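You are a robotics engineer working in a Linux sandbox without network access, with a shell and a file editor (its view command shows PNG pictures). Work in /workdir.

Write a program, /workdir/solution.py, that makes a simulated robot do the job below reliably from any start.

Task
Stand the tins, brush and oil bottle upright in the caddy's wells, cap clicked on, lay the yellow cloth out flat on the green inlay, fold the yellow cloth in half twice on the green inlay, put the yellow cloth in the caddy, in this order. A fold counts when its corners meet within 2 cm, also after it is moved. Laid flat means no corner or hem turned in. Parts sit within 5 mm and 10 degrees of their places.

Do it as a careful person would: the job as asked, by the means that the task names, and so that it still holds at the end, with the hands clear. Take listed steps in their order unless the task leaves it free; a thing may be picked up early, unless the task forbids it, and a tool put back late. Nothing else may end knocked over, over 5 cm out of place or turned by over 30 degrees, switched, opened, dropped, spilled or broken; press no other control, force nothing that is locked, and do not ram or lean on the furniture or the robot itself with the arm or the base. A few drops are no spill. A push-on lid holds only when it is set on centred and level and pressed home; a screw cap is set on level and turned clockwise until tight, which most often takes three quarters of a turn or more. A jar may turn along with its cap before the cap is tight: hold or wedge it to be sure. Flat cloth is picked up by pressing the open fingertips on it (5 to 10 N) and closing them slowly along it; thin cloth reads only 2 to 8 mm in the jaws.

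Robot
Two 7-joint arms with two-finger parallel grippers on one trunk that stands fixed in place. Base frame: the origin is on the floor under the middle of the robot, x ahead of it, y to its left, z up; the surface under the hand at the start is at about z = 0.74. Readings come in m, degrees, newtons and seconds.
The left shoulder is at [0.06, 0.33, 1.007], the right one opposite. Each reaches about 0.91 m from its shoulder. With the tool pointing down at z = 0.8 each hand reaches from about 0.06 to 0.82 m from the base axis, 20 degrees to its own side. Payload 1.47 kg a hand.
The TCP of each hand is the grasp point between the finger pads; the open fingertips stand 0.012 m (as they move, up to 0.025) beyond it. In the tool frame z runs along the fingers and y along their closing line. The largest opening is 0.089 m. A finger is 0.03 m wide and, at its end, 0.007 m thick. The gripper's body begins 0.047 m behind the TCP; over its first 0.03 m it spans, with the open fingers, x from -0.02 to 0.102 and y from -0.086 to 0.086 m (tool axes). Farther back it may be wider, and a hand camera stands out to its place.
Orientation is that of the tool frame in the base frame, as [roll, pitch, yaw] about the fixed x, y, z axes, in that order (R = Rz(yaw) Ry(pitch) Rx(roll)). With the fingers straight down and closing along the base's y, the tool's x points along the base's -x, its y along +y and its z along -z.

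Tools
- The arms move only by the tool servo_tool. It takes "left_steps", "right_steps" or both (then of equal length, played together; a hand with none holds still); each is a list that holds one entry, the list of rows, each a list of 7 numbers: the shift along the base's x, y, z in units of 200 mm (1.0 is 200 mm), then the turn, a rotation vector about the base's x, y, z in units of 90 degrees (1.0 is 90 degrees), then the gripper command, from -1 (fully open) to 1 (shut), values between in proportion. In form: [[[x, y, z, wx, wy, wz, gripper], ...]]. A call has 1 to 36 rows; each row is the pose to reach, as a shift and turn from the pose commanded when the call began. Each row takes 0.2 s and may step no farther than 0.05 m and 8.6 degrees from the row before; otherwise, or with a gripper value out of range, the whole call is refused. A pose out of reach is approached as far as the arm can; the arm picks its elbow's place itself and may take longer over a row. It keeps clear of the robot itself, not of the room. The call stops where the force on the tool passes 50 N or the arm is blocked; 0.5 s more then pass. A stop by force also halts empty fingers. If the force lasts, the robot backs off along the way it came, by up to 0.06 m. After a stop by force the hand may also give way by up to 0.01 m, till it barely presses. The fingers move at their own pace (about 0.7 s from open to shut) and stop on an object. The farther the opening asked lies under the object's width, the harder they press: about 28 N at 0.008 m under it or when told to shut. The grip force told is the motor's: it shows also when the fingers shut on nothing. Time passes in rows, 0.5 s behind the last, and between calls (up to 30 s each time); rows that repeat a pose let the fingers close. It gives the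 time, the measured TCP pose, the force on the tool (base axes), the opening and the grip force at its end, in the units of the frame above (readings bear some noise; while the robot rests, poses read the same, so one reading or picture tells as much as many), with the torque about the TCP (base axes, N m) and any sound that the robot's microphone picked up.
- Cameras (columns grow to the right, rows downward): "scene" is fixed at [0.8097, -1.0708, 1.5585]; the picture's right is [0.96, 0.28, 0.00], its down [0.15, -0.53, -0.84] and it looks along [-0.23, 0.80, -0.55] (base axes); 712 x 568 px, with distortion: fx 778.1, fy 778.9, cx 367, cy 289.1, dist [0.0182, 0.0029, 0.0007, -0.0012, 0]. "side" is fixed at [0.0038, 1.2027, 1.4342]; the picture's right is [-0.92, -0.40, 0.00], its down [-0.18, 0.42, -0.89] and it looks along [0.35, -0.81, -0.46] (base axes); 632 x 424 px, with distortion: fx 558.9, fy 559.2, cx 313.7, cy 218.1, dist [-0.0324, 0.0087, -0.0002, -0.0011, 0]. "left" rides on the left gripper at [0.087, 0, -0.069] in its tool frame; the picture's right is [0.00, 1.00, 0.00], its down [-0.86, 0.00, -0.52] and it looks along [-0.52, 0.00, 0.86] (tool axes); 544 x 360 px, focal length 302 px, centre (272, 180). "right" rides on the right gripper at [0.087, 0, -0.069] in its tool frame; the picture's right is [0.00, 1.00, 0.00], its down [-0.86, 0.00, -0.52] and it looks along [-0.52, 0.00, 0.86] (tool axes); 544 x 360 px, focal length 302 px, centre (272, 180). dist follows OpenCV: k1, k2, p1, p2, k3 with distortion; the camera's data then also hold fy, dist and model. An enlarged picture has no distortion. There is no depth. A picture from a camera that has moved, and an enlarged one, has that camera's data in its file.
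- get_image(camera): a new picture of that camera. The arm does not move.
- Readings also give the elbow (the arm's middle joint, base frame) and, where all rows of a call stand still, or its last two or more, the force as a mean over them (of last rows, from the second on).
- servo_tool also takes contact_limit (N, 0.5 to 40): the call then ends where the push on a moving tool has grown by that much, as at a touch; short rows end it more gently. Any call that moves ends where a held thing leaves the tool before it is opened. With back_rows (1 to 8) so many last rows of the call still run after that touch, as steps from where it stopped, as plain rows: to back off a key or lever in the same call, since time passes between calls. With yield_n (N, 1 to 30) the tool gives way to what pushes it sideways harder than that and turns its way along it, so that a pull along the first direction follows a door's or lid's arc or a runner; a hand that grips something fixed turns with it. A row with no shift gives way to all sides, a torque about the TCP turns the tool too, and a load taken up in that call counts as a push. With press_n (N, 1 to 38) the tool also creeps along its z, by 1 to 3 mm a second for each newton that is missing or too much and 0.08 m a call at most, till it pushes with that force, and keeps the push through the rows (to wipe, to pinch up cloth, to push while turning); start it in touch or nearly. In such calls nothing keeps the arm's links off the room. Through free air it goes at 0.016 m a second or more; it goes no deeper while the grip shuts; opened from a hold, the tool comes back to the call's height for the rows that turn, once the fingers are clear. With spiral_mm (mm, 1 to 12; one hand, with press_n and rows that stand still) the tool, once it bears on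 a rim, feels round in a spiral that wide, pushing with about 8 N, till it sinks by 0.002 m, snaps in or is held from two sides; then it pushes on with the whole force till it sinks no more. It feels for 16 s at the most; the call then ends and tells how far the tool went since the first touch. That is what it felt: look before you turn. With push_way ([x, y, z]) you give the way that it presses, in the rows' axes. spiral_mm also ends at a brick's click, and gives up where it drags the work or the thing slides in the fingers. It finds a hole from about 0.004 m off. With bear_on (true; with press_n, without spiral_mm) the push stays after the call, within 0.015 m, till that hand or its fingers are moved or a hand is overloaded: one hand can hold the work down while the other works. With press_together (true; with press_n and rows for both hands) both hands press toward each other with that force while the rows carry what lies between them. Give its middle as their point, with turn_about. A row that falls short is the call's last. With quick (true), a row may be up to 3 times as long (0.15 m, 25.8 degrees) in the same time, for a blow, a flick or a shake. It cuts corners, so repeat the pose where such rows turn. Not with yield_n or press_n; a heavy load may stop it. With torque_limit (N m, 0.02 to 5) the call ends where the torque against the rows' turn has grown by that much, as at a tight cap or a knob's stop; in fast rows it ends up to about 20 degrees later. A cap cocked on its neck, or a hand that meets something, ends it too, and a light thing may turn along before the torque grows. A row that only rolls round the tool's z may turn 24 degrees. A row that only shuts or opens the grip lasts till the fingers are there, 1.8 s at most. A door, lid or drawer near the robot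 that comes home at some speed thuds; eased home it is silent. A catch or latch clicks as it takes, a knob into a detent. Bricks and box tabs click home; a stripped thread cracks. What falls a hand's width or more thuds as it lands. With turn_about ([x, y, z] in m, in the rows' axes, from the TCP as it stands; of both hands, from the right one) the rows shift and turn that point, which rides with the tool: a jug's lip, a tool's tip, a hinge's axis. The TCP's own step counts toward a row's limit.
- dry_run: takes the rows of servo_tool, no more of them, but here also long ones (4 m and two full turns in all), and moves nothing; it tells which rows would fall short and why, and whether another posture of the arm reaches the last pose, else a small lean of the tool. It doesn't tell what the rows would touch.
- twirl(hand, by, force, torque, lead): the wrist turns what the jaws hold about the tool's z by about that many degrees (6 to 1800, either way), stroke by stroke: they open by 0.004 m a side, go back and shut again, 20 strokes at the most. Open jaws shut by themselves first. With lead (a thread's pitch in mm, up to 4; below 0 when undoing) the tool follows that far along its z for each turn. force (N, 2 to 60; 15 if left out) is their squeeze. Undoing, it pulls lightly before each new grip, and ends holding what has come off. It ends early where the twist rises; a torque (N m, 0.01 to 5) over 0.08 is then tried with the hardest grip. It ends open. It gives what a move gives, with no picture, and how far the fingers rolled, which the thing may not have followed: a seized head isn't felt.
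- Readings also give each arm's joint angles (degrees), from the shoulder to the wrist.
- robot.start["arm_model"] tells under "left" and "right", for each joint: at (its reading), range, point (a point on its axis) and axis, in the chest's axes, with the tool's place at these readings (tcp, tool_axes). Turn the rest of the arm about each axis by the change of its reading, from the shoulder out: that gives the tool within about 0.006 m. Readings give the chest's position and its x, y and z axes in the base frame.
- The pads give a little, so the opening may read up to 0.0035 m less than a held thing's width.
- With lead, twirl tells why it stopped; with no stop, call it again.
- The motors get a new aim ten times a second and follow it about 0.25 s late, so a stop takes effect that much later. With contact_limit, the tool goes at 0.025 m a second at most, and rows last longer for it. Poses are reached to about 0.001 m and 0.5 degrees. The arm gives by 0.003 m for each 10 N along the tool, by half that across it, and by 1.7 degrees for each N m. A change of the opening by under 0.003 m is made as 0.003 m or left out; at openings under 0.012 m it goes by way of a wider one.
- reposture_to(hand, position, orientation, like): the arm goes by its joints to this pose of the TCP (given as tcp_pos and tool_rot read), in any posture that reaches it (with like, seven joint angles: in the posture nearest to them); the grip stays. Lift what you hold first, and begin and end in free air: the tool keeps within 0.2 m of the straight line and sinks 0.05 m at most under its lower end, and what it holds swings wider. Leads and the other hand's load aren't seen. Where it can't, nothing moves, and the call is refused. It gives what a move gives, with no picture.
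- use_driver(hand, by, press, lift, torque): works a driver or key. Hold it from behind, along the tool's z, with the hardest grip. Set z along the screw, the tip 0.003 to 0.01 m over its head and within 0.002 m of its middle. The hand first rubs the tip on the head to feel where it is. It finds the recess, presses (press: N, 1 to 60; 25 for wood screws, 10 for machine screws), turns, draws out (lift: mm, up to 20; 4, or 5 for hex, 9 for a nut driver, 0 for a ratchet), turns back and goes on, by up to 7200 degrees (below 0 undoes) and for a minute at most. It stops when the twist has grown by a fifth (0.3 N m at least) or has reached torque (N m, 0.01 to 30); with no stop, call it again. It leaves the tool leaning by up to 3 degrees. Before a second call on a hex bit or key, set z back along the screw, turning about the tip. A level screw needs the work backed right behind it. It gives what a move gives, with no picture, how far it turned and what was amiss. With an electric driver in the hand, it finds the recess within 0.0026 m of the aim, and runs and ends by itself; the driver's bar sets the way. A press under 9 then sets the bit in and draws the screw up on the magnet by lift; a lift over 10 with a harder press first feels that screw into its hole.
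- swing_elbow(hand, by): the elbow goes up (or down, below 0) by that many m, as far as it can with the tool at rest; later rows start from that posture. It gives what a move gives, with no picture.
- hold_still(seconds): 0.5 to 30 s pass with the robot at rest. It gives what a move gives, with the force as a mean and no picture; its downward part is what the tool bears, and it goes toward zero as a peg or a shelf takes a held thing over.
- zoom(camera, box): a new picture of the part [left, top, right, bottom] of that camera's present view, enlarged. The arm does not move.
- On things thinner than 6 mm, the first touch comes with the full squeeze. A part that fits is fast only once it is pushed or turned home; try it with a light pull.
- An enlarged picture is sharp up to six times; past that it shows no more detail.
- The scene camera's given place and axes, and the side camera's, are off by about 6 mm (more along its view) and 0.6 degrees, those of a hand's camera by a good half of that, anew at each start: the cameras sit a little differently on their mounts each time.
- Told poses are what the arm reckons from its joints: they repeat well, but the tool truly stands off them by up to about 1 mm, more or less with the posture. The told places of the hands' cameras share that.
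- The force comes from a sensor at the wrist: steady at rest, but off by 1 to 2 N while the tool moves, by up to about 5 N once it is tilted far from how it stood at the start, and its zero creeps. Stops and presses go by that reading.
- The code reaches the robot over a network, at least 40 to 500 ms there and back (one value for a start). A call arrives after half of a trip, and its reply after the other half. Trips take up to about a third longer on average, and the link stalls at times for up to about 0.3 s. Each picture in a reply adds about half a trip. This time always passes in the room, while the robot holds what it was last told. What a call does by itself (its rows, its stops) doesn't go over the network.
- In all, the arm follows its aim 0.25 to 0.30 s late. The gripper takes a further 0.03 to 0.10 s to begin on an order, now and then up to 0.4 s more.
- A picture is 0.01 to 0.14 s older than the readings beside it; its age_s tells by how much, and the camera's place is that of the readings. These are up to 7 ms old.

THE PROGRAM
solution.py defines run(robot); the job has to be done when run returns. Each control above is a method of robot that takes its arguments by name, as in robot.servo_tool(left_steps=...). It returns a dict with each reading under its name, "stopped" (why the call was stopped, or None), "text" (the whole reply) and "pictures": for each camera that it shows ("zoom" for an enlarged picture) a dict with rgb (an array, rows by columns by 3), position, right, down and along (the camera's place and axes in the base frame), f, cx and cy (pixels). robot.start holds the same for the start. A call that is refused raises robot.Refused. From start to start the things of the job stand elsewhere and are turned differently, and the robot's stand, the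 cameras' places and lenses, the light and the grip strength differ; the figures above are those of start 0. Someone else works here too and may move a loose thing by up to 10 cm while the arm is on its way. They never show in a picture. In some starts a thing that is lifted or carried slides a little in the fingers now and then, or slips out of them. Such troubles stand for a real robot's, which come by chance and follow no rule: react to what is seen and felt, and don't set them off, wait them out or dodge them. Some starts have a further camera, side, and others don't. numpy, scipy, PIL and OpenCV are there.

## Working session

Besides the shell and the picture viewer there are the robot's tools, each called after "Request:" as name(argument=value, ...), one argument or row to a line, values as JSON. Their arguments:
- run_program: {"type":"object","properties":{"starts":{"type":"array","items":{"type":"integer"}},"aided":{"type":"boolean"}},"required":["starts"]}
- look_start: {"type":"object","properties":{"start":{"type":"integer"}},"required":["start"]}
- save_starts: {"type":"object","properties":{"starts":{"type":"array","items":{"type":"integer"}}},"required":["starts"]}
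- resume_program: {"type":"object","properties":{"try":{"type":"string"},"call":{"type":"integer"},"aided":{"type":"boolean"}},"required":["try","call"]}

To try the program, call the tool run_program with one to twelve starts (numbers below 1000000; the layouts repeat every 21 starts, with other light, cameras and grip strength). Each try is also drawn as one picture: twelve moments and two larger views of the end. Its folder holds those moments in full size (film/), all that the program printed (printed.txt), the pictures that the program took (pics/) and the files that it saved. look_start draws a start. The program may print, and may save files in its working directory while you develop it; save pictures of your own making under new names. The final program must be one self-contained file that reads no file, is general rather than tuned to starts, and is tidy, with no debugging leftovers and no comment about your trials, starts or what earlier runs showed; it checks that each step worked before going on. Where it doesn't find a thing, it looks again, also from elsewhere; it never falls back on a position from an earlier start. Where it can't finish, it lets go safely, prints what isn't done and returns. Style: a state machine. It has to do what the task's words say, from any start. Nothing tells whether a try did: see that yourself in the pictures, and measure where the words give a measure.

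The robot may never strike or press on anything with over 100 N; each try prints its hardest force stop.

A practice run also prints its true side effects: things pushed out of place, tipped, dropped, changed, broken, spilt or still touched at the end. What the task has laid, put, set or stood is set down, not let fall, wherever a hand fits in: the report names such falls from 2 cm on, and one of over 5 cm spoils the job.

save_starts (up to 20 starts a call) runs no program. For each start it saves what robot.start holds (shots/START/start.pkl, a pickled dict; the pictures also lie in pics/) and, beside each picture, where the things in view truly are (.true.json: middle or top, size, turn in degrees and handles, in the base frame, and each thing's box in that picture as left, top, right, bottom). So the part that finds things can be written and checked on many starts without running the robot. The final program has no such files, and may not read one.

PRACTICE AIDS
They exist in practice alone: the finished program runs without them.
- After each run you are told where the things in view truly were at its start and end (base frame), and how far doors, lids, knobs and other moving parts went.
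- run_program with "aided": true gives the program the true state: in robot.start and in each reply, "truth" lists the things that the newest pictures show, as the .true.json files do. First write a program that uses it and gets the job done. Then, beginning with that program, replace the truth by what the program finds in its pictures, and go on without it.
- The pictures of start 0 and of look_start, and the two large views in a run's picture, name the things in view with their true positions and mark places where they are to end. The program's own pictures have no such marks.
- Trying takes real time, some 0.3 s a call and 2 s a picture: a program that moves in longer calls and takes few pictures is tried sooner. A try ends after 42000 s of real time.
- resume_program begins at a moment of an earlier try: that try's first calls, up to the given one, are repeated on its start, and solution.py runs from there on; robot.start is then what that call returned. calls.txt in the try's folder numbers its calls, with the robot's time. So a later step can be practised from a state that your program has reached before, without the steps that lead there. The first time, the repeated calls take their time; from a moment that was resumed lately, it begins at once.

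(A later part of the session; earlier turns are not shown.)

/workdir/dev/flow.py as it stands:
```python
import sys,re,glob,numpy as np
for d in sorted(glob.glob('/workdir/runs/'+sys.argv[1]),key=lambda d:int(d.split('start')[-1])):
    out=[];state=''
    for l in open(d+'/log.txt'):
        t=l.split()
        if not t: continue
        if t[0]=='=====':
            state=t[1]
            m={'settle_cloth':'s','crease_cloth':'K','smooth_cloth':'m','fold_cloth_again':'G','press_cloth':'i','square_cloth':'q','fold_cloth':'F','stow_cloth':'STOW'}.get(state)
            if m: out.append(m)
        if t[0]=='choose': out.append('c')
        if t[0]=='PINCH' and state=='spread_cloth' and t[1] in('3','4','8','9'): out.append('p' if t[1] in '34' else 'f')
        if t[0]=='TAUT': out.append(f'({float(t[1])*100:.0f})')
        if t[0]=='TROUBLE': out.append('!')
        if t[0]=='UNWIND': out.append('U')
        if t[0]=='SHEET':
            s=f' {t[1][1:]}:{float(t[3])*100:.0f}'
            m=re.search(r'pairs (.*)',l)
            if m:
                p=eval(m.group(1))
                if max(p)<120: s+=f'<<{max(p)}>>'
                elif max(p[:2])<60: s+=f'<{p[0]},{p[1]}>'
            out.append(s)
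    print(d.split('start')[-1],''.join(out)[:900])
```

Request:
run_program(
  starts=[103,104,105,106,107,108,109,110,111,112,113,114],
  aided=true,
)

```text
start 103: the program ran to its end; ended at 1255 s after 605 calls; force stops 0; side effects: none; picture: runs/124_start103/film.png
truly, at the start (base frame, m): polish tin middle [0.464, -0.136, 0.762], turned 93.0 degrees; wax tin middle [0.46, -0.286, 0.762], turned -29.0 degrees; oil bottle middle [0.473, -0.216, 0.782], turned 96.0 degrees; dusting brush middle [0.461, -0.002, 0.748], turned -1.0 degrees; black bottle cap middle [0.403, -0.15, 0.749], turned -163.0 degrees; yellow cloth middle [0.662, 0.104, 0.763], its own corners [[0.605, 0.138, 0.741], [0.547, 0.096, 0.749], [0.746, 0.033, 0.743], [0.708, 0.202, 0.744]], 19% lying open; green inlay top [0.688, 0.327, 0.74], turned -90.0 degrees; caddy top [0.648, -0.138, 0.745], turned -90.0 degrees; caddy middle [0.648, -0.17, 0.753], turned -90.0 degrees; blue t-shirt middle [0.594, 0.482, 0.762], its own corners (two of the hem, then the upper outer ends) [[0.544, 0.459, 0.743], [0.599, 0.488, 0.742], [0.627, 0.42, 0.741], [0.551, 0.597, 0.741]], the middle of its top edge [0.64, 0.517, 0.742], 22% lying open
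truly, at the end (base frame, m): polish tin middle [0.561, -0.266, 0.767], turned 92.0 degrees; wax tin middle [0.63, -0.266, 0.767], turned -29.0 degrees; oil bottle middle [0.692, -0.268, 0.787], turned 96.0 degrees; dusting brush middle [0.746, -0.267, 0.789], turned -60.0 degrees; black bottle cap middle [0.692, -0.268, 0.822], turned -104.0 degrees; yellow cloth middle [0.618, 0.156, 0.742], its own corners [[0.829, 0.026, 0.743], [0.811, 0.31, 0.741], [0.404, 0.284, 0.749], [0.431, 0.007, 0.753]], 94% lying open; green inlay top [0.688, 0.327, 0.74], turned -90.0 degrees; caddy top [0.65, -0.137, 0.745], turned -90.0 degrees; blue t-shirt middle [0.595, 0.482, 0.762], its own corners (two of the hem, then the upper outer ends) [[0.544, 0.459, 0.743], [0.599, 0.488, 0.742], [0.627, 0.42, 0.741], [0.551, 0.597, 0.741]], the middle of its top edge [0.64, 0.517, 0.742], 22% lying open
Not done: the cloth is not folded and in the caddy.

start 104: the program ran to its end; ended at 1325 s after 735 calls; force stops 0; side effects: none; picture: runs/124_start104/film.png
truly, at the start (base frame, m): polish tin middle [0.336, -0.2, 0.762], turned 108.0 degrees; wax tin middle [0.317, -0.286, 0.762], turned -179.0 degrees; oil bottle middle [0.387, -0.314, 0.782], turned -77.0 degrees; dusting brush middle [0.469, -0.08, 0.748], turned -9.0 degrees; black bottle cap middle [0.307, -0.386, 0.749], turned 92.0 degrees; yellow cloth middle [0.635, 0.002, 0.758], its own corners [[0.563, 0.061, 0.741], [0.508, 0.003, 0.755], [0.723, -0.069, 0.744], [0.689, 0.071, 0.752]], 27% lying open; green inlay top [0.588, 0.227, 0.74], turned -90.0 degrees; caddy top [0.548, -0.238, 0.745], turned -90.0 degrees; caddy middle [0.548, -0.27, 0.753], turned -90.0 degrees;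 blue t-shirt middle [0.495, 0.382, 0.762], its own corners (two of the hem, then the upper outer ends) [[0.444, 0.359, 0.743], [0.499, 0.388, 0.742], [0.527, 0.32, 0.741], [0.451, 0.497, 0.741]], the middle of its top edge [0.54, 0.417, 0.742], 22% lying open
truly, at the end (base frame, m): polish tin middle [0.459, -0.368, 0.767], turned 107.0 degrees; wax tin middle [0.528, -0.369, 0.767], turned -179.0 degrees; oil bottle middle [0.59, -0.367, 0.787], turned -77.0 degrees; dusting brush middle [0.645, -0.368, 0.789], turned -90.0 degrees; black bottle cap middle [0.59, -0.367, 0.822], turned 104.0 degrees; yellow cloth middle [0.546, -0.239, 0.749], its own corners [[0.638, -0.162, 0.751], [0.636, -0.166, 0.753], [0.645, -0.164, 0.753], [0.641, -0.167, 0.75]], 26% lying open; green inlay top [0.588, 0.227, 0.74], turned -90.0 degrees; caddy top [0.548, -0.238, 0.745], turned -90.0 degrees; blue t-shirt middle [0.495, 0.382, 0.762], its own corners (two of the hem, then the upper outer ends) [[0.444, 0.359, 0.743], [0.499, 0.388, 0.742], [0.528, 0.32, 0.741], [0.451, 0.497, 0.741]], the middle of its top edge [0.54, 0.417, 0.742], 22% lying open; caddy middle [0.548, -0.27, 0.753], turned -90.0 degrees
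The job is done.

start 105: the program ran to its end; ended at 1220 s after 666 calls; force stops 0; side effects: none; picture: runs/124_start105/film.png
truly, at the start (base frame, m): polish tin middle [0.441, -0.191, 0.762], turned -89.0 degrees; wax tin middle [0.433, -0.266, 0.762], turned 114.0 degrees; oil bottle middle [0.434, -0.341, 0.782], turned -84.0 degrees; dusting brush middle [0.481, -0.003, 0.748], turned 17.0 degrees; black bottle cap middle [0.492, -0.379, 0.749], turned 100.0 degrees; yellow cloth middle [0.631, 0.088, 0.763], its own corners [[0.568, 0.133, 0.741], [0.521, 0.071, 0.753], [0.729, 0.063, 0.744], [0.645, 0.188, 0.741]], 21% lying open; green inlay top [0.688, 0.227, 0.74], turned -90.0 degrees; caddy top [0.648, -0.238, 0.745], turned -90.0 degrees; blue t-shirt middle [0.595, 0.382, 0.762], its own corners (two of the hem, then the upper outer ends) [[0.544, 0.359, 0.743], [0.599, 0.388, 0.742], [0.627, 0.32, 0.741], [0.551, 0.497, 0.741]], the middle of its top edge [0.64, 0.417, 0.742], 22% lying open; caddy middle [0.648, -0.27, 0.753], turned -90.0 degrees
truly, at the end (base frame, m): polish tin middle [0.56, -0.367, 0.767], turned -89.0 degrees; wax tin middle [0.63, -0.367, 0.767], turned 114.0 degrees; oil bottle middle [0.692, -0.367, 0.787], turned -84.0 degrees; dusting brush middle [0.747, -0.368, 0.789], turned 61.0 degrees; black bottle cap middle [0.692, -0.367, 0.822], turned 95.0 degrees; yellow cloth middle [0.65, 0.069, 0.742], its own corners [[0.862, 0.188, 0.743], [0.832, -0.085, 0.753], [0.435, -0.06, 0.741], [0.462, 0.229, 0.741]], 95% lying open; green inlay top [0.688, 0.227, 0.74], turned -90.0 degrees; caddy top [0.648, -0.238, 0.745], turned -90.0 degrees; blue t-shirt middle [0.595, 0.382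, 0.762], its own corners (two of the hem, then the upper outer ends) [[0.544, 0.359, 0.743], [0.599, 0.388, 0.742], [0.627, 0.32, 0.741], [0.551, 0.497, 0.741]], the middle of its top edge [0.64, 0.417, 0.742], 22% lying open; caddy middle [0.648, -0.27, 0.753], turned -90.0 degrees
Not done: the cloth is not folded and in the caddy.

start 106: the program ran to its end; ended at 1101 s after 564 calls; force stops 0; side effects: none; picture: runs/124_start106/film.png
truly, at the start (base frame, m): polish tin middle [0.452, -0.123, 0.762], turned -169.0 degrees; wax tin middle [0.474, -0.237, 0.762], turned -139.0 degrees; oil bottle middle [0.457, -0.323, 0.782], turned -27.0 degrees; dusting brush middle [0.471, 0.048, 0.748], turned 33.0 degrees; black bottle cap middle [0.405, -0.233, 0.749], turned 4.0 degrees; yellow cloth middle [0.657, 0.104, 0.759], its own corners [[0.609, 0.146, 0.741], [0.543, 0.116, 0.759], [0.728, 0.013, 0.743], [0.719, 0.21, 0.745]], 24% lying open; green inlay top [0.688, 0.327, 0.74], turned -90.0 degrees; caddy top [0.648, -0.138, 0.745], turned -90.0 degrees; caddy middle [0.648, -0.17, 0.753], turned -90.0 degrees; blue t-shirt middle [0.594, 0.482, 0.762], its own corners (two of the hem, then the upper outer ends) [[0.544, 0.459, 0.743], [0.599, 0.488, 0.742], [0.627, 0.42, 0.741], [0.551, 0.597, 0.741]], the middle of its top edge [0.64, 0.517, 0.742], 22% lying open
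truly, at the end (base frame, m): polish tin middle [0.56, -0.268, 0.767], turned -168.0 degrees; wax tin middle [0.628, -0.269, 0.767], turned -139.0 degrees; oil bottle middle [0.692, -0.268, 0.787], turned -27.0 degrees; dusting brush middle [0.747, -0.268, 0.789], turned 75.0 degrees; black bottle cap middle [0.692, -0.268, 0.822], turned 47.0 degrees; yellow cloth middle [0.634, -0.139, 0.749], its own corners [[0.529, -0.076, 0.75], [0.529, -0.084, 0.747], [0.533, -0.074, 0.75], [0.532, -0.074, 0.752]], 26% lying open; green inlay top [0.688, 0.327, 0.74], turned -90.0 degrees; caddy top [0.648, -0.138, 0.745], turned -90.0 degrees; blue t-shirt middle [0.594, 0.482, 0.762], its own corners (two of the hem, then the upper outer ends) [[0.544, 0.459, 0.743], [0.599, 0.488, 0.742], [0.627, 0.42, 0.741], [0.551, 0.597, 0.741]], the middle of its top edge [0.64, 0.517, 0.742], 22% lying open
Setback: the bottle cap has moved
Setback: the bottle cap or a thing near it is not where it was seen
Setback: the bottle cap or a thing near it is not where it was seen
Setback: the right hand did not arrive (stopped in row 22 (right hand): the held thing left the tool; the commanded pose is now the measured one)
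The job is done.

start 107: the program ran to its end; ended at 1442 s after 650 calls; force stops 0; side effects: none; picture: runs/124_start107/film.png
truly, at the start (base frame, m): polish tin middle [0.512, -0.211, 0.762], turned -117.0 degrees; wax tin middle [0.519, -0.338, 0.762], turned 34.0 degrees; oil bottle middle [0.472, -0.4, 0.782], turned -4.0 degrees; dusting brush middle [0.526, -0.093, 0.748], turned -3.0 degrees; black bottle cap middle [0.539, -0.406, 0.749], turned -21.0 degrees; yellow cloth middle [0.761, 0.034, 0.759], its own corners [[0.702, 0.039, 0.741], [0.666, -0.016, 0.762], [0.866, -0.01, 0.742], [0.744, 0.146, 0.744]], 21% lying open; green inlay top [0.738, 0.227, 0.74], turned -90.0 degrees; caddy top [0.698, -0.238, 0.745], turned -90.0 degrees; blue t-shirt middle [0.645, 0.382, 0.762], its own corners (two of the hem, then the upper outer ends) [[0.594, 0.359, 0.743], [0.649, 0.388, 0.742], [0.677, 0.32, 0.741], [0.601, 0.497, 0.741]], the middle of its top edge [0.69, 0.417, 0.742], 22% lying open; caddy middle [0.698, -0.27, 0.753], turned -90.0 degrees
truly, at the end (base frame, m): polish tin middle [0.61, -0.366, 0.767], turned -117.0 degrees; wax tin middle [0.68, -0.367, 0.767], turned 35.0 degrees; oil bottle middle [0.742, -0.368, 0.787], turned -2.0 degrees; dusting brush middle [0.797, -0.367, 0.789], turned -61.0 degrees; black bottle cap middle [0.742, -0.368, 0.822], turned -116.0 degrees; yellow cloth middle [0.643, 0.088, 0.744], its own corners [[0.52, 0.188, 0.743], [0.805, 0.234, 0.752], [0.779, -0.096, 0.758], [0.499, -0.104, 0.741]], 73% lying open; green inlay top [0.738, 0.227, 0.74], turned -90.0 degrees; caddy top [0.698, -0.237, 0.745], turned -90.0 degrees; blue t-shirt middle [0.645, 0.382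, 0.762], its own corners (two of the hem, then the upper outer ends) [[0.594, 0.359, 0.743], [0.649, 0.388, 0.742], [0.678, 0.32, 0.741], [0.601, 0.497, 0.741]], the middle of its top edge [0.69, 0.417, 0.742], 22% lying open
Setback: no way was found to carry the oil bottle
Setback: the bottle cap has slipped out
Not done: the cloth is not folded and in the caddy.

start 108: the program ran to its end; ended at 1381 s after 677 calls; force stops 0; side effects: none; picture: runs/124_start108/film.png
truly, at the start (base frame, m): polish tin middle [0.477, -0.29, 0.762], turned -89.0 degrees; wax tin middle [0.443, -0.466, 0.762], turned 124.0 degrees; oil bottle middle [0.481, -0.375, 0.782], turned -159.0 degrees; dusting brush middle [0.534, -0.073, 0.748], turned 31.0 degrees; black bottle cap middle [0.414, -0.381, 0.749], turned 166.0 degrees; yellow cloth middle [0.641, 0.004, 0.762], its own corners [[0.575, 0.069, 0.741], [0.52, -0.007, 0.753], [0.699, -0.084, 0.741], [0.67, 0.06, 0.751]], 22% lying open; green inlay top [0.688, 0.177, 0.74], turned -90.0 degrees; caddy top [0.648, -0.288, 0.745], turned -90.0 degrees; blue t-shirt middle [0.595, 0.332, 0.762], its own corners (two of the hem, then the upper outer ends) [[0.544, 0.309, 0.743], [0.599, 0.338, 0.742], [0.627, 0.27, 0.741], [0.551, 0.447, 0.741]], the middle of its top edge [0.64, 0.367, 0.742], 22% lying open; caddy middle [0.648, -0.32, 0.753], turned -90.0 degrees
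truly, at the end (base frame, m): polish tin middle [0.559, -0.419, 0.767], turned -89.0 degrees; wax tin middle [0.629, -0.419, 0.767], turned 125.0 degrees; oil bottle middle [0.692, -0.419, 0.787], turned -160.0 degrees; dusting brush middle [0.747, -0.418, 0.789], turned 60.0 degrees; black bottle cap middle [0.692, -0.419, 0.822], turned -117.0 degrees; yellow cloth middle [0.591, 0.031, 0.743], its own corners [[0.452, -0.178, 0.741], [0.744, -0.147, 0.741], [0.748, 0.215, 0.741], [0.46, 0.231, 0.752]], 89% lying open; green inlay top [0.688, 0.177, 0.74], turned -90.0 degrees; caddy top [0.648, -0.288, 0.745], turned -90.0 degrees; blue t-shirt middle [0.595, 0.332, 0.762], its own corners (two of the hem, then the upper outer ends) [[0.544, 0.309, 0.743], [0.599, 0.338, 0.742], [0.628, 0.27, 0.741], [0.551, 0.447, 0.741]], the middle of its top edge [0.64, 0.367, 0.742], 22% lying open; caddy middle [0.648, -0.32, 0.753], turned -90.0 degrees
Not done: the cloth is not folded and in the caddy.

start 109: the program ran to its end; ended at 1391 s after 699 calls; force stops 0; side effects: none; picture: runs/124_start109/film.png
truly, at the start (base frame, m): polish tin middle [0.455, -0.124, 0.762], turned -156.0 degrees; wax tin middle [0.447, -0.205, 0.762], turned 150.0 degrees; oil bottle middle [0.472, -0.319, 0.782], turned -13.0 degrees; dusting brush middle [0.471, 0.047, 0.748], turned -21.0 degrees; black bottle cap middle [0.472, -0.363, 0.749], turned 174.0 degrees; yellow cloth middle [0.668, 0.17, 0.758], its own corners [[0.614, 0.219, 0.741], [0.578, 0.132, 0.756], [0.824, 0.133, 0.747], [0.692, 0.303, 0.741]], 27% lying open; green inlay top [0.688, 0.277, 0.74], turned -90.0 degrees; caddy top [0.648, -0.188, 0.745], turned -90.0 degrees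; caddy middle [0.648, -0.22, 0.753], turned -90.0 degrees
truly, at the end (base frame, m): polish tin middle [0.559, -0.319, 0.767], turned -160.0 degrees; wax tin middle [0.629, -0.317, 0.767], turned 149.0 degrees; oil bottle middle [0.691, -0.317, 0.787], turned 166.0 degrees; dusting brush middle [0.746, -0.317, 0.789], turned -60.0 degrees; black bottle cap middle [0.691, -0.317, 0.822], turned 177.0 degrees; yellow cloth middle [0.603, 0.139, 0.75], its own corners [[0.594, 0.036, 0.741], [0.531, 0.083, 0.748], [0.552, 0.134, 0.749], [0.728, 0.248, 0.746]], 38% lying open; green inlay top [0.688, 0.277, 0.74], turned -90.0 degrees; caddy top [0.648, -0.188, 0.745], turned -90.0 degrees; blue t-shirt middle [0.595, 0.432, 0.762], its own corners (two of the hem, then the upper outer ends) [[0.544, 0.409, 0.743], [0.599, 0.438, 0.742], [0.627, 0.37, 0.741], [0.551, 0.547, 0.741]], the middle of its top edge [0.64, 0.467, 0.742], 22% lying open
Setback: the right hand did not arrive (stopped in row 16 (right hand): the held thing left the tool; the commanded pose is now the measured one)
Setback: the right hand did not arrive (stopped in row 5 (right hand): the held thing left the tool; the commanded pose is now the measured one)
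Setback: the bottle cap has moved
Setback: the left hand did not arrive (stopped in row 19 (right hand): the held thing left the tool; the commanded pose is now the measured one)
Not done: the cloth is not folded and in the caddy.

start 110: the program ran to its end; ended at 995 s after 499 calls; force stops 0; side effects: none; picture: runs/124_start110/film.png
truly, at the start (base frame, m): polish tin middle [0.492, -0.244, 0.762], turned -87.0 degrees; wax tin middle [0.459, -0.33, 0.762], turned -12.0 degrees; oil bottle middle [0.525, -0.349, 0.782], turned 143.0 degrees; dusting brush middle [0.5, -0.144, 0.748], turned 35.0 degrees; black bottle cap middle [0.504, -0.458, 0.749], turned 160.0 degrees; yellow cloth middle [0.699, 0.022, 0.756], its own corners [[0.645, 0.07, 0.741], [0.58, 0.041, 0.757], [0.754, -0.099, 0.743], [0.743, 0.064, 0.742]], 23% lying open; green inlay top [0.738, 0.177, 0.74], turned -90.0 degrees; caddy top [0.698, -0.288, 0.745], turned -90.0 degrees
truly, at the end (base frame, m): polish tin middle [0.61, -0.419, 0.767], turned -87.0 degrees; wax tin middle [0.679, -0.417, 0.767], turned -12.0 degrees; oil bottle middle [0.742, -0.417, 0.787], turned 144.0 degrees; dusting brush middle [0.796, -0.417, 0.789], turned 45.0 degrees; black bottle cap middle [0.742, -0.417, 0.822], turned -94.0 degrees; yellow cloth middle [0.696, -0.289, 0.749], its own corners [[0.597, -0.219, 0.747], [0.598, -0.221, 0.749], [0.593, -0.222, 0.756], [0.599, -0.227, 0.746]], 26% lying open; green inlay top [0.738, 0.177, 0.74], turned -90.0 degrees; caddy top [0.698, -0.288, 0.745], turned -90.0 degrees; blue t-shirt middle [0.645, 0.332, 0.762], its own corners (two of the hem, then the upper outer ends) [[0.594, 0.309, 0.743], [0.649, 0.338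, 0.742], [0.677, 0.27, 0.741], [0.601, 0.447, 0.741]], the middle of its top edge [0.69, 0.367, 0.742], 22% lying open
The job is done.

start 111: the program ran to its end; ended at 1292 s after 633 calls; force stops 0; side effects: none; picture: runs/124_start111/film.png
truly, at the start (base frame, m): polish tin middle [0.454, -0.289, 0.762], turned -121.0 degrees; wax tin middle [0.469, -0.441, 0.762], turned 24.0 degrees; oil bottle middle [0.449, -0.355, 0.782], turned -83.0 degrees; dusting brush middle [0.565, -0.086, 0.748], turned 16.0 degrees; black bottle cap middle [0.387, -0.392, 0.749], turned -175.0 degrees; yellow cloth middle [0.671, -0.044, 0.762], its own corners [[0.627, 0.011, 0.741], [0.565, -0.023, 0.76], [0.737, -0.134, 0.742], [0.729, 0.043, 0.741]], 20% lying open; green inlay top [0.688, 0.177, 0.74], turned -90.0 degrees; caddy top [0.648, -0.288, 0.745], turned -90.0 degrees; blue t-shirt middle [0.595, 0.332, 0.762], its own corners (two of the hem, then the upper outer ends) [[0.544, 0.309, 0.743], [0.599, 0.338, 0.742], [0.627, 0.27, 0.741], [0.551, 0.447, 0.741]], the middle of its top edge [0.64, 0.367, 0.742], 22% lying open
truly, at the end (base frame, m): polish tin middle [0.559, -0.417, 0.767], turned -121.0 degrees; wax tin middle [0.63, -0.417, 0.767], turned 24.0 degrees; oil bottle middle [0.691, -0.417, 0.787], turned -82.0 degrees; dusting brush middle [0.746, -0.417, 0.789], turned 60.0 degrees; black bottle cap middle [0.691, -0.417, 0.822], turned -164.0 degrees; yellow cloth middle [0.621, 0.034, 0.742], its own corners [[0.429, 0.201, 0.741], [0.407, -0.085, 0.741], [0.815, -0.129, 0.741], [0.839, 0.156, 0.741]], 100% lying open; green inlay top [0.688, 0.177, 0.74], turned -90.0 degrees; caddy top [0.648,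 -0.288, 0.745], turned -90.0 degrees; blue t-shirt middle [0.595, 0.332, 0.762], its own corners (two of the hem, then the upper outer ends) [[0.544, 0.309, 0.743], [0.599, 0.338, 0.742], [0.628, 0.27, 0.741], [0.551, 0.447, 0.741]], the middle of its top edge [0.64, 0.367, 0.742], 22% lying open; caddy middle [0.648, -0.32, 0.753], turned -90.0 degrees
Setback: the bottle cap has moved
Not done: the cloth is not folded and in the caddy.

start 112: the program ran to its end; ended at 1272 s after 661 calls; force stops 0; side effects: none; picture: runs/124_start112/film.png
truly, at the start (base frame, m): polish tin middle [0.439, -0.23, 0.762], turned -92.0 degrees; wax tin middle [0.478, -0.295, 0.762], turned -85.0 degrees; oil bottle middle [0.432, -0.451, 0.782], turned 28.0 degrees; dusting brush middle [0.497, -0.063, 0.748], turned -4.0 degrees; black bottle cap middle [0.445, -0.37, 0.749], turned 129.0 degrees; yellow cloth middle [0.687, -0.032, 0.758], its own corners [[0.623, 0.006, 0.741], [0.564, -0.059, 0.748], [0.799, -0.103, 0.741], [0.744, 0.097, 0.741]], 28% lying open; green inlay top [0.688, 0.177, 0.74], turned -90.0 degrees; caddy top [0.648, -0.288, 0.745], turned -90.0 degrees; caddy middle [0.648, -0.321, 0.753], turned -90.0 degrees
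truly, at the end (base frame, m): polish tin middle [0.558, -0.416, 0.767], turned -92.0 degrees; wax tin middle [0.628, -0.417, 0.767], turned -86.0 degrees; oil bottle middle [0.691, -0.417, 0.787], turned 28.0 degrees; dusting brush middle [0.746, -0.418, 0.789], turned -75.0 degrees; black bottle cap middle [0.691, -0.417, 0.822], turned -132.0 degrees; yellow cloth middle [0.639, 0.039, 0.742], its own corners [[0.422, -0.076, 0.757], [0.456, 0.201, 0.749], [0.861, 0.164, 0.741], [0.823, -0.126, 0.748]], 95% lying open; green inlay top [0.688, 0.177, 0.74], turned -90.0 degrees; caddy top [0.648, -0.288, 0.745], turned -90.0 degrees; blue t-shirt middle [0.595, 0.332, 0.762], its own corners (two of the hem, then the upper outer ends) [[0.544, 0.309, 0.743], [0.599, 0.338, 0.742], [0.627, 0.27, 0.741], [0.551, 0.447, 0.741]], the middle of its top edge [0.64, 0.367, 0.742], 22% lying open; caddy middle [0.648, -0.32, 0.753], turned -90.0 degrees
Not done: the cloth is not folded and in the caddy.

start 113: the program ran to its end; ended at 1310 s after 645 calls; force stops 0; side effects: none; picture: runs/124_start113/film.png
truly, at the start (base frame, m): polish tin middle [0.412, -0.123, 0.762], turned -95.0 degrees; wax tin middle [0.397, -0.222, 0.762], turned -104.0 degrees; oil bottle middle [0.393, -0.307, 0.782], turned 162.0 degrees; dusting brush middle [0.441, 0.049, 0.748], turned -13.0 degrees; black bottle cap middle [0.407, -0.356, 0.749], turned -128.0 degrees; yellow cloth middle [0.67, 0.08, 0.76], its own corners [[0.595, 0.115, 0.741], [0.545, 0.053, 0.756], [0.762, 0.009, 0.743], [0.688, 0.153, 0.753]], 24% lying open; green inlay top [0.638, 0.277, 0.74], turned -90.0 degrees; caddy top [0.598, -0.188, 0.745], turned -90.0 degrees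; caddy middle [0.598, -0.22, 0.753], turned -90.0 degrees; blue t-shirt middle [0.545, 0.432, 0.762], its own corners (two of the hem, then the upper outer ends) [[0.494, 0.409, 0.743], [0.549, 0.438, 0.742], [0.577, 0.37, 0.741], [0.501, 0.547, 0.741]], the middle of its top edge [0.59, 0.467, 0.742], 22% lying open
truly, at the end (base frame, m): polish tin middle [0.511, -0.318, 0.767], turned -95.0 degrees; wax tin middle [0.579, -0.318, 0.767], turned -104.0 degrees; oil bottle middle [0.642, -0.317, 0.787], turned 162.0 degrees; dusting brush middle [0.697, -0.319, 0.789], turned -74.0 degrees; black bottle cap middle [0.642, -0.317, 0.822], turned -94.0 degrees; yellow cloth middle [0.562, 0.121, 0.752], its own corners [[0.753, 0.221, 0.741], [0.524, 0.043, 0.765], [0.445, 0.058, 0.741], [0.448, 0.098, 0.745]], 35% lying open; green inlay top [0.638, 0.277, 0.74], turned -90.0 degrees; caddy top [0.6, -0.188, 0.745], turned -90.0 degrees; blue t-shirt middle [0.545, 0.432, 0.762], its own corners (two of the hem, then the upper outer ends) [[0.494, 0.409, 0.743], [0.549, 0.438, 0.742], [0.577, 0.37, 0.741], [0.501, 0.547, 0.741]], the middle of its top edge [0.59, 0.467, 0.742], 22% lying open; caddy middle [0.6, -0.22, 0.753], turned -90.0 degrees
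Not done: the cloth is not folded and in the caddy.

start 114: the program ran to its end; ended at 524 s after 286 calls; force stops 0; side effects: none; picture: runs/124_start114/film.png
truly, at the start (base frame, m): polish tin middle [0.358, -0.186, 0.762], turned -168.0 degrees; wax tin middle [0.33, -0.364, 0.762], turned 112.0 degrees; oil bottle middle [0.333, -0.301, 0.782], turned 73.0 degrees; dusting brush middle [0.463, -0.07, 0.748], turned 13.0 degrees; black bottle cap middle [0.326, -0.44, 0.749], turned 136.0 degrees; yellow cloth middle [0.486, 0.04, 0.757], its own corners [[0.405, 0.061, 0.741], [0.372, 0.008, 0.762], [0.581, -0.028, 0.741], [0.606, 0.154, 0.742]], 31% lying open; green inlay top [0.588, 0.227, 0.74], turned -90.0 degrees; caddy top [0.548, -0.238, 0.745], turned -90.0 degrees; caddy middle [0.548, -0.271, 0.753], turned -90.0 degrees; blue t-shirt middle [0.495, 0.382, 0.762], its own corners (two of the hem, then the upper outer ends) [[0.444, 0.359, 0.743], [0.499, 0.388, 0.742], [0.527, 0.32, 0.741], [0.451, 0.497, 0.741]], the middle of its top edge [0.54, 0.417, 0.742], 22% lying open
truly, at the end (base frame, m): polish tin middle [0.459, -0.368, 0.767], turned -168.0 degrees; wax tin middle [0.346, -0.407, 0.759], turned -158.0 degrees; oil bottle middle [0.333, -0.301, 0.782], turned 73.0 degrees; dusting brush middle [0.463, -0.07, 0.748], turned 13.0 degrees; black bottle cap middle [0.327, -0.441, 0.749], turned -7.0 degrees; yellow cloth middle [0.486, 0.04, 0.757], its own corners [[0.405, 0.061, 0.741], [0.372, 0.008, 0.762], [0.581, -0.028, 0.741], [0.606, 0.154, 0.742]], 31% lying open; green inlay top [0.588, 0.227, 0.74], turned -90.0 degrees; caddy top [0.548, -0.238, 0.745], turned -90.0 degrees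; blue t-shirt middle [0.495, 0.382, 0.762], its own corners (two of the hem, then the upper outer ends) [[0.444, 0.359, 0.743], [0.499, 0.388, 0.742], [0.527, 0.32, 0.741], [0.451, 0.497, 0.741]], the middle of its top edge [0.54, 0.417, 0.742], 22% lying open; caddy middle [0.548, -0.27, 0.753], turned -90.0 degrees
Setback: the right hand did not arrive (stopped in row 5 (right hand): the held thing left the tool; the commanded pose is now the measured one)
Setback: the fingers met something at the wax tin
Setback: the fingers met something at the wax tin
Setback: the fingers met something at the wax tin
Setback: the fingers met something at the wax tin
Setback: the fingers met something at the wax tin
Setback: the fingers met something at the wax tin
Setback: the fingers met something at the wax tin
Setback: the fingers met something at the wax tin
Setback: the fingers met something at the wax tin
Setback: the fingers met something at the wax tin
Setback: the fingers met something at the wax tin
Setback: the fingers met something at the wax tin
Setback: the fingers met something at the wax tin
Setback: the fingers met something at the wax tin
Not done: the wax tin is not in its place; the brush is not in its place; the oil bottle is not in its place; the bottle cap is not in its place; the cloth is not folded and in the caddy.
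```

```bash
cd /workdir && python3 dev/flow.py '124_*'; grep -h GAPE runs/124_*/log.txt | wc -l; for f in runs/124_*/log.txt; do echo $f; grep -E "GAPE|===== (fold_cloth_again|check_corners|check_cloth)|TRAYFIT|LEDGE" $f | cut -c1-200; done
```

```text
103 UU 0:18c(36) 1:57c(27) 2:99K 3:96c(27) 4:100FU 5:51<5,10>GUU 8:26<<18>>STOW 10:27<<22>> 11:27c(29) 12:51c(48) 13:50c(26) 14:88c(27) 15:99K 16:95
104 UU 0:25 1:40c(19) 2:80c(27) 3:100K 4:99c(26)UU 5:100qUU 6:100FUU 7:51<9,18>GU 10:42c 11:46c(31) 12:96c(39) 13:89c(25) 14:90c(25)UU 15:100K 16:97c(25) 17:100c(27) 18:100F 19:51<5,8>GU 22:26<<10>>STOW 24:26<<9>>
105 UU 0:19c(40) 1:50c(26) 2:75c(38) 3:83c(36) 4:88c(26) 5:85c(27) 6:102K 7:100c(27)U 8:101q 9:100q 10:101F 11:52<4,3>GUU 14:28<<47>> 15:30c(31) 16:55c(37) 17:74c(25) 18:97
106 UUUU!!!!UUU 0:23c(36) 1:42c(38) 2:41c(48) 3:48c(27)UU 4:99K 5:98c(27) 6:100F 7:51<3,5>GU 10:26<<17>>STOW 12:26<<12>>
107 UU!UU!U 0:20c(37) 1:67c(24) 2:88c(23) 3:88c(23) 4:97c(25)U 5:99K 6:98c(27) 7:100q 8:100F 9:51<4,7>GU 12:26<<11>>STOW 14:26<<13>> 16:27<<13>> 17:36c(31) 18:66c(37) 19:74
108 UUUU 0:20c(18) 1:25 2:27c(35) 3:70c(39) 4:89c(26)U 5:99K 6:97c(27)U 7:100q 8:100F 9:52<26,31>GU 12:45c(47) 13:50c(26) 14:92c(25)UU 15:96c(26)U 16:92c(26)U 17:97Uc(38) 20:90
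109 UU!UU!UU! 0:26 1:23 2:28c! 3:34c(22) 4:67c(32) 5:84c(27)UU 6:93c(27) 7:100KU 8:98c(28) 9:94c(27) 10:101c(27)U 11:101F 12:51<5,2>GUU 15:26<<9>>STOW 17:26<<9>> 19:27<<9>> 20:37
110 UUU 0:22 1:29c(36) 2:67c(31) 3:84c(26)U 4:100K 5:97c(27) 6:99F 7:51<10,5>G 10:26<<13>>STOW 12:26<<13>>
111 UUU!U 0:19c(32) 1:66c(38) 2:95c(27) 3:100K 4:99c(26)U 5:100q 6:100FU 7:51<15,12>GU 10:26<<18>>STOW 12:26<<16>> 14:28<<16>> 15:20c(32) 16:88c(37) 17:84c(27)U 18:101
112 UU 0:26 1:28c(30) 2:77c(40) 3:90c(27) 4:100K 5:96c(27)U 6:100q 7:101F 8:51<12,5>GU 11:26<<26>>STOW 13:26<<25>>STOWU 14:27<<25>> 15:24c(29) 16:26c(28) 17:70c(27)U 18:98K 19:97
113 U 0:22c(28) 1:73c(26) 2:83c(25)UU 3:96KU 4:91c(26) 5:91c(26)UU 6:96c(26) 7:91c(26) 8:96c(26) 9:97F 10:49<4,5>G 13:25<<21>>STOWU 15:25<<20>>STOWU 16:25<<20>>STOWU 17:25<<20>>STOW 18:27<<22>> 19:27<<22>> 20:34
114 UU!U!!!!!!!!!!!!!!
41
runs/124_start103/log.txt
===== fold_cloth_again None 327
   GAPE 9.5 rise 7.7 back 5.5 [(6.5, 1.56), (-1.9, 1.11)] truth [[2, 11, -1], [5, 1, -1]]
   GAPE 8.1 rise 8.0 back 1.0 [(11.4, 1.55), (-4.8, 1.08)] truth [[2, 1, 0], [5, -3, -1]]
===== check_corners None 396
   GAPE 2.1 rise 1.7 back 1.2 [(-3.0, 1.59), (0.7, 1.15)] truth [[11, 3, -1], [18, 13, 0], [0, 17, 1], [8, 13, 2]]
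runs/124_start104/log.txt
===== fold_cloth_again None 373
   GAPE 19.7 rise 18.6 back 6.5 [(12.2, 1.53), (13.6, 1.08)] truth [[4, 9, 15], [3, 0, 0]]
   GAPE 4.9 rise 4.8 back 1.0 [(4.0, 1.06), (-3.0, 1.54)] truth [[-1, 0, 2], [5, -6, 0]]
===== fold_cloth_again None 649
   GAPE 4.8 rise 4.6 back 1.0 [(6.1, 1.54), (2.1, 1.07)] truth [[6, 8, 3], [1, 3, 6]]
   GAPE 8.5 rise 8.5 back 1.0 [(-0.3, 1.07), (12.1, 1.54)] truth [[2, 1, 0], [0, -4, 0]]
===== check_corners None 695
   GAPE 10.9 rise 10.9 back 1.0 [(10.6, 1.07), (12.9, 1.55)] truth [[2, -7, 5], [6, -11, 9], [3, -2, 10], [11, -5, 5]]
===== check_cloth None 722
   TRAYFIT 3.3
   LEDGE 0.24 34.0
   GAPE 12.2 rise 12.0 back 2.3 [(13.3, 1.53), (10.3, 1.05)] truth [[-8, -2, 5], [-10, -6, 7], [-1, -4, 7], [-5, -7, 4]]
runs/124_start105/log.txt
===== fold_cloth_again None 461
   GAPE 3.5 rise 2.8 back 2.0 [(2.4, 1.56), (-5.5, 1.08)] truth [[2, -1, -1], [4, -3, -1]]
   GAPE 3.7 rise 3.5 back 1.0 [(4.5, 1.55), (-9.2, 1.11)] truth [[1, -4, -1], [3, -7, -1]]
runs/124_start106/log.txt
===== fold_cloth_again None 472
   GAPE 8.5 rise 8.0 back 3.0 [(9.5, 1.56), (-1.9, 1.11)] truth [[3, 6, 0], [5, 1, 0]]
   GAPE 8.2 rise 8.2 back 1.0 [(11.5, 1.53), (0.5, 1.07)] truth [[2, 1, 0], [5, 0, 0]]
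===== check_corners None 522
   GAPE 9.8 rise 9.7 back 1.0 [(6.1, 1.54), (9.5, 1.08)] truth [[3, 4, 0], [14, 2, 0], [1, 9, 3], [0, 10, 6]]
===== check_cloth None 553
   TRAYFIT 1.0
   LEDGE 0.49 37.0
   GAPE 14.4 rise 14.3 back 2.0 [(19.3, 1.49), (5.7, 1.06)] truth [[3, -1, 4], [3, -9, 1], [7, 1, 4], [6, 1, 6]]
runs/124_start107/log.txt
===== fold_cloth_again None 476
   GAPE 4.2 rise 4.0 back 1.2 [(5.0, 1.56), (-6.8, 1.1)] truth [[0, 2, 0], [2, 5, -1]]
   GAPE 4.0 rise 3.9 back 1.0 [(5.0, 1.56), (-0.1, 1.08)] truth [[2, -7, 0], [6, -1, 2]]
===== check_corners None 524
   GAPE 13.6 rise 12.8 back 4.5 [(-0.0, 1.55), (9.4, 1.09)] truth [[9, 0, -1], [6, 5, 5], [3, 7, 5], [3, 4, -1]]
===== check_cloth None 554
   TRAYFIT 0.9
   LEDGE 0.31 36.5
   GAPE 16.1 rise 15.2 back 5.5 [(17.2, 1.5), (9.0, 1.04)] truth [[-2, -9, -1], [3, -6, 5], [5, -1, 6], [3, -2, -1]]
runs/124_start108/log.txt
===== fold_cloth_again None 427
   GAPE 2.2 rise 1.5 back 1.5 [(0.9, 1.57), (-9.0, 1.13)] truth [[29, 0, -1], [1, 13, -1]]
   GAPE 27.7 rise 23.2 back 15.0 [(3.7, 1.52), (9.3, 1.05)] truth [[2, -20, 13], [0, 2, -1]]
   GAPE 15.0 rise 14.5 back 4.0 [(21.1, 1.74), (0.8, 0.74)] truth []
   GAPE 0.7 rise 0.5 back 0.5 [(0.3, 1.83), (0.0, 0.36)] truth []
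runs/124_start109/log.txt
===== fold_cloth_again None 582
   GAPE 10.6 rise 10.6 back 1.0 [(15.5, 1.56), (-1.6, 1.08)] truth [[6, 3, 0], [4, 2, 0]]
   GAPE 10.4 rise 10.4 back 0.6 [(15.5, 1.55), (3.5, 1.11)] truth [[4, -1, 0], [5, -5, 2]]
===== check_corners None 631
   GAPE 13.9 rise 13.8 back 1.0 [(18.5, 1.54), (13.7, 1.06)] truth [[4, 2, 6], [6, 3, 5], [13, 1, 4], [8, 3, 8]]
===== check_cloth None 662
   TRAYFIT 0.0
   LEDGE 0.39 30.5
   GAPE 18.6 rise 18.1 back 4.0 [(23.2, 1.5), (11.8, 1.06)] truth [[2, -2, 7], [2, -4, 6], [1, -10, 4], [6, -6, 8]]
runs/124_start110/log.txt
===== fold_cloth_again None 394
   GAPE 8.9 rise 7.9 back 4.0 [(8.5, 1.58), (4.2, 1.1)] truth [[3, 0, -2], [2, 6, 6]]
   GAPE 8.8 rise 8.7 back 1.0 [(9.0, 1.15), (3.5, 0.8)] truth [[5, -6, -2], [4, -3, 2]]
===== check_corners None 457
   GAPE 10.3 rise 10.2 back 1.0 [(9.5, 1.57), (10.2, 1.1)] truth [[2, 10, -2], [5, 10, 0], [5, 5, 7], [13, 10, -2]]
===== check_cloth None 488
   TRAYFIT 3.1
   LEDGE 0.39 34.0
   GAPE 12.8 rise 12.7 back 1.7 [(12.6, 1.12), (7.2, 0.8)] truth [[8, 0, -1], [9, -2, 1], [4, -3, 8], [10, -8, -2]]
runs/124_start111/log.txt
===== fold_cloth_again None 396
   GAPE 12.7 rise 12.7 back 1.2 [(18.6, 1.56), (10.6, 1.08)] truth [[11, 9, 8], [2, 3, 12]]
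   GAPE 18.1 rise 17.8 back 3.5 [(21.8, 1.52), (15.3, 1.06)] truth [[3, 1, -1], [3, -1, 14]]
===== check_corners None 441
   GAPE 15.0 rise 14.8 back 2.0 [(8.9, 1.53), (14.0, 1.08)] truth [[3, -7, 2], [8, -14, 10], [4, -3, 14], [13, 0, -1]]
===== check_cloth None 471
   TRAYFIT 2.7
   LEDGE 0.2 40.5
   GAPE 18.9 rise 18.7 back 3.0 [(24.8, 1.55), (17.4, 1.09)] truth [[-7, -2, 2], [-11, -8, 10], [-3, -2, 14], [-2, -8, -1]]
runs/124_start112/log.txt
===== fold_cloth_again None 390
   GAPE 6.2 rise 6.0 back 1.5 [(2.0, 1.57), (5.0, 1.09)] truth [[-1, 4, -3], [-1, 2, 2]]
   GAPE 13.0 rise 12.6 back 3.0 [(10.0, 1.54), (10.8, 1.09)] truth [[3, -1, -2], [1, -5, 9]]
===== check_corners None 458
   GAPE 10.3 rise 10.3 back 1.0 [(12.7, 1.33), (3.7, 1.34)] truth [[1, -17, -3], [-4, -19, -2], [10, -5, 2], [20, -9, -3]]
runs/124_start113/log.txt
===== fold_cloth_again None 461
   GAPE 4.5 rise 2.2 back 4.0 [(-0.6, 1.56), (-6.0, 1.12)] truth [[-1, 6, 1], [-1, 1, -1]]
   GAPE 1.4 rise 1.0 back 1.0 [(0.6, 1.55), (-4.0, 1.07)] truth [[-4, 6, 2], [-5, 3, 0]]
===== check_corners None 506
   GAPE 6.5 rise 6.3 back 1.5 [(-1.2, 1.54), (5.5, 1.12)] truth [[-2, 4, 6], [16, 3, 3], [-2, 4, 4], [-4, 9, 4]]
===== check_cloth None 609
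   TRAYFIT 30.0
runs/124_start114/log.txt
```

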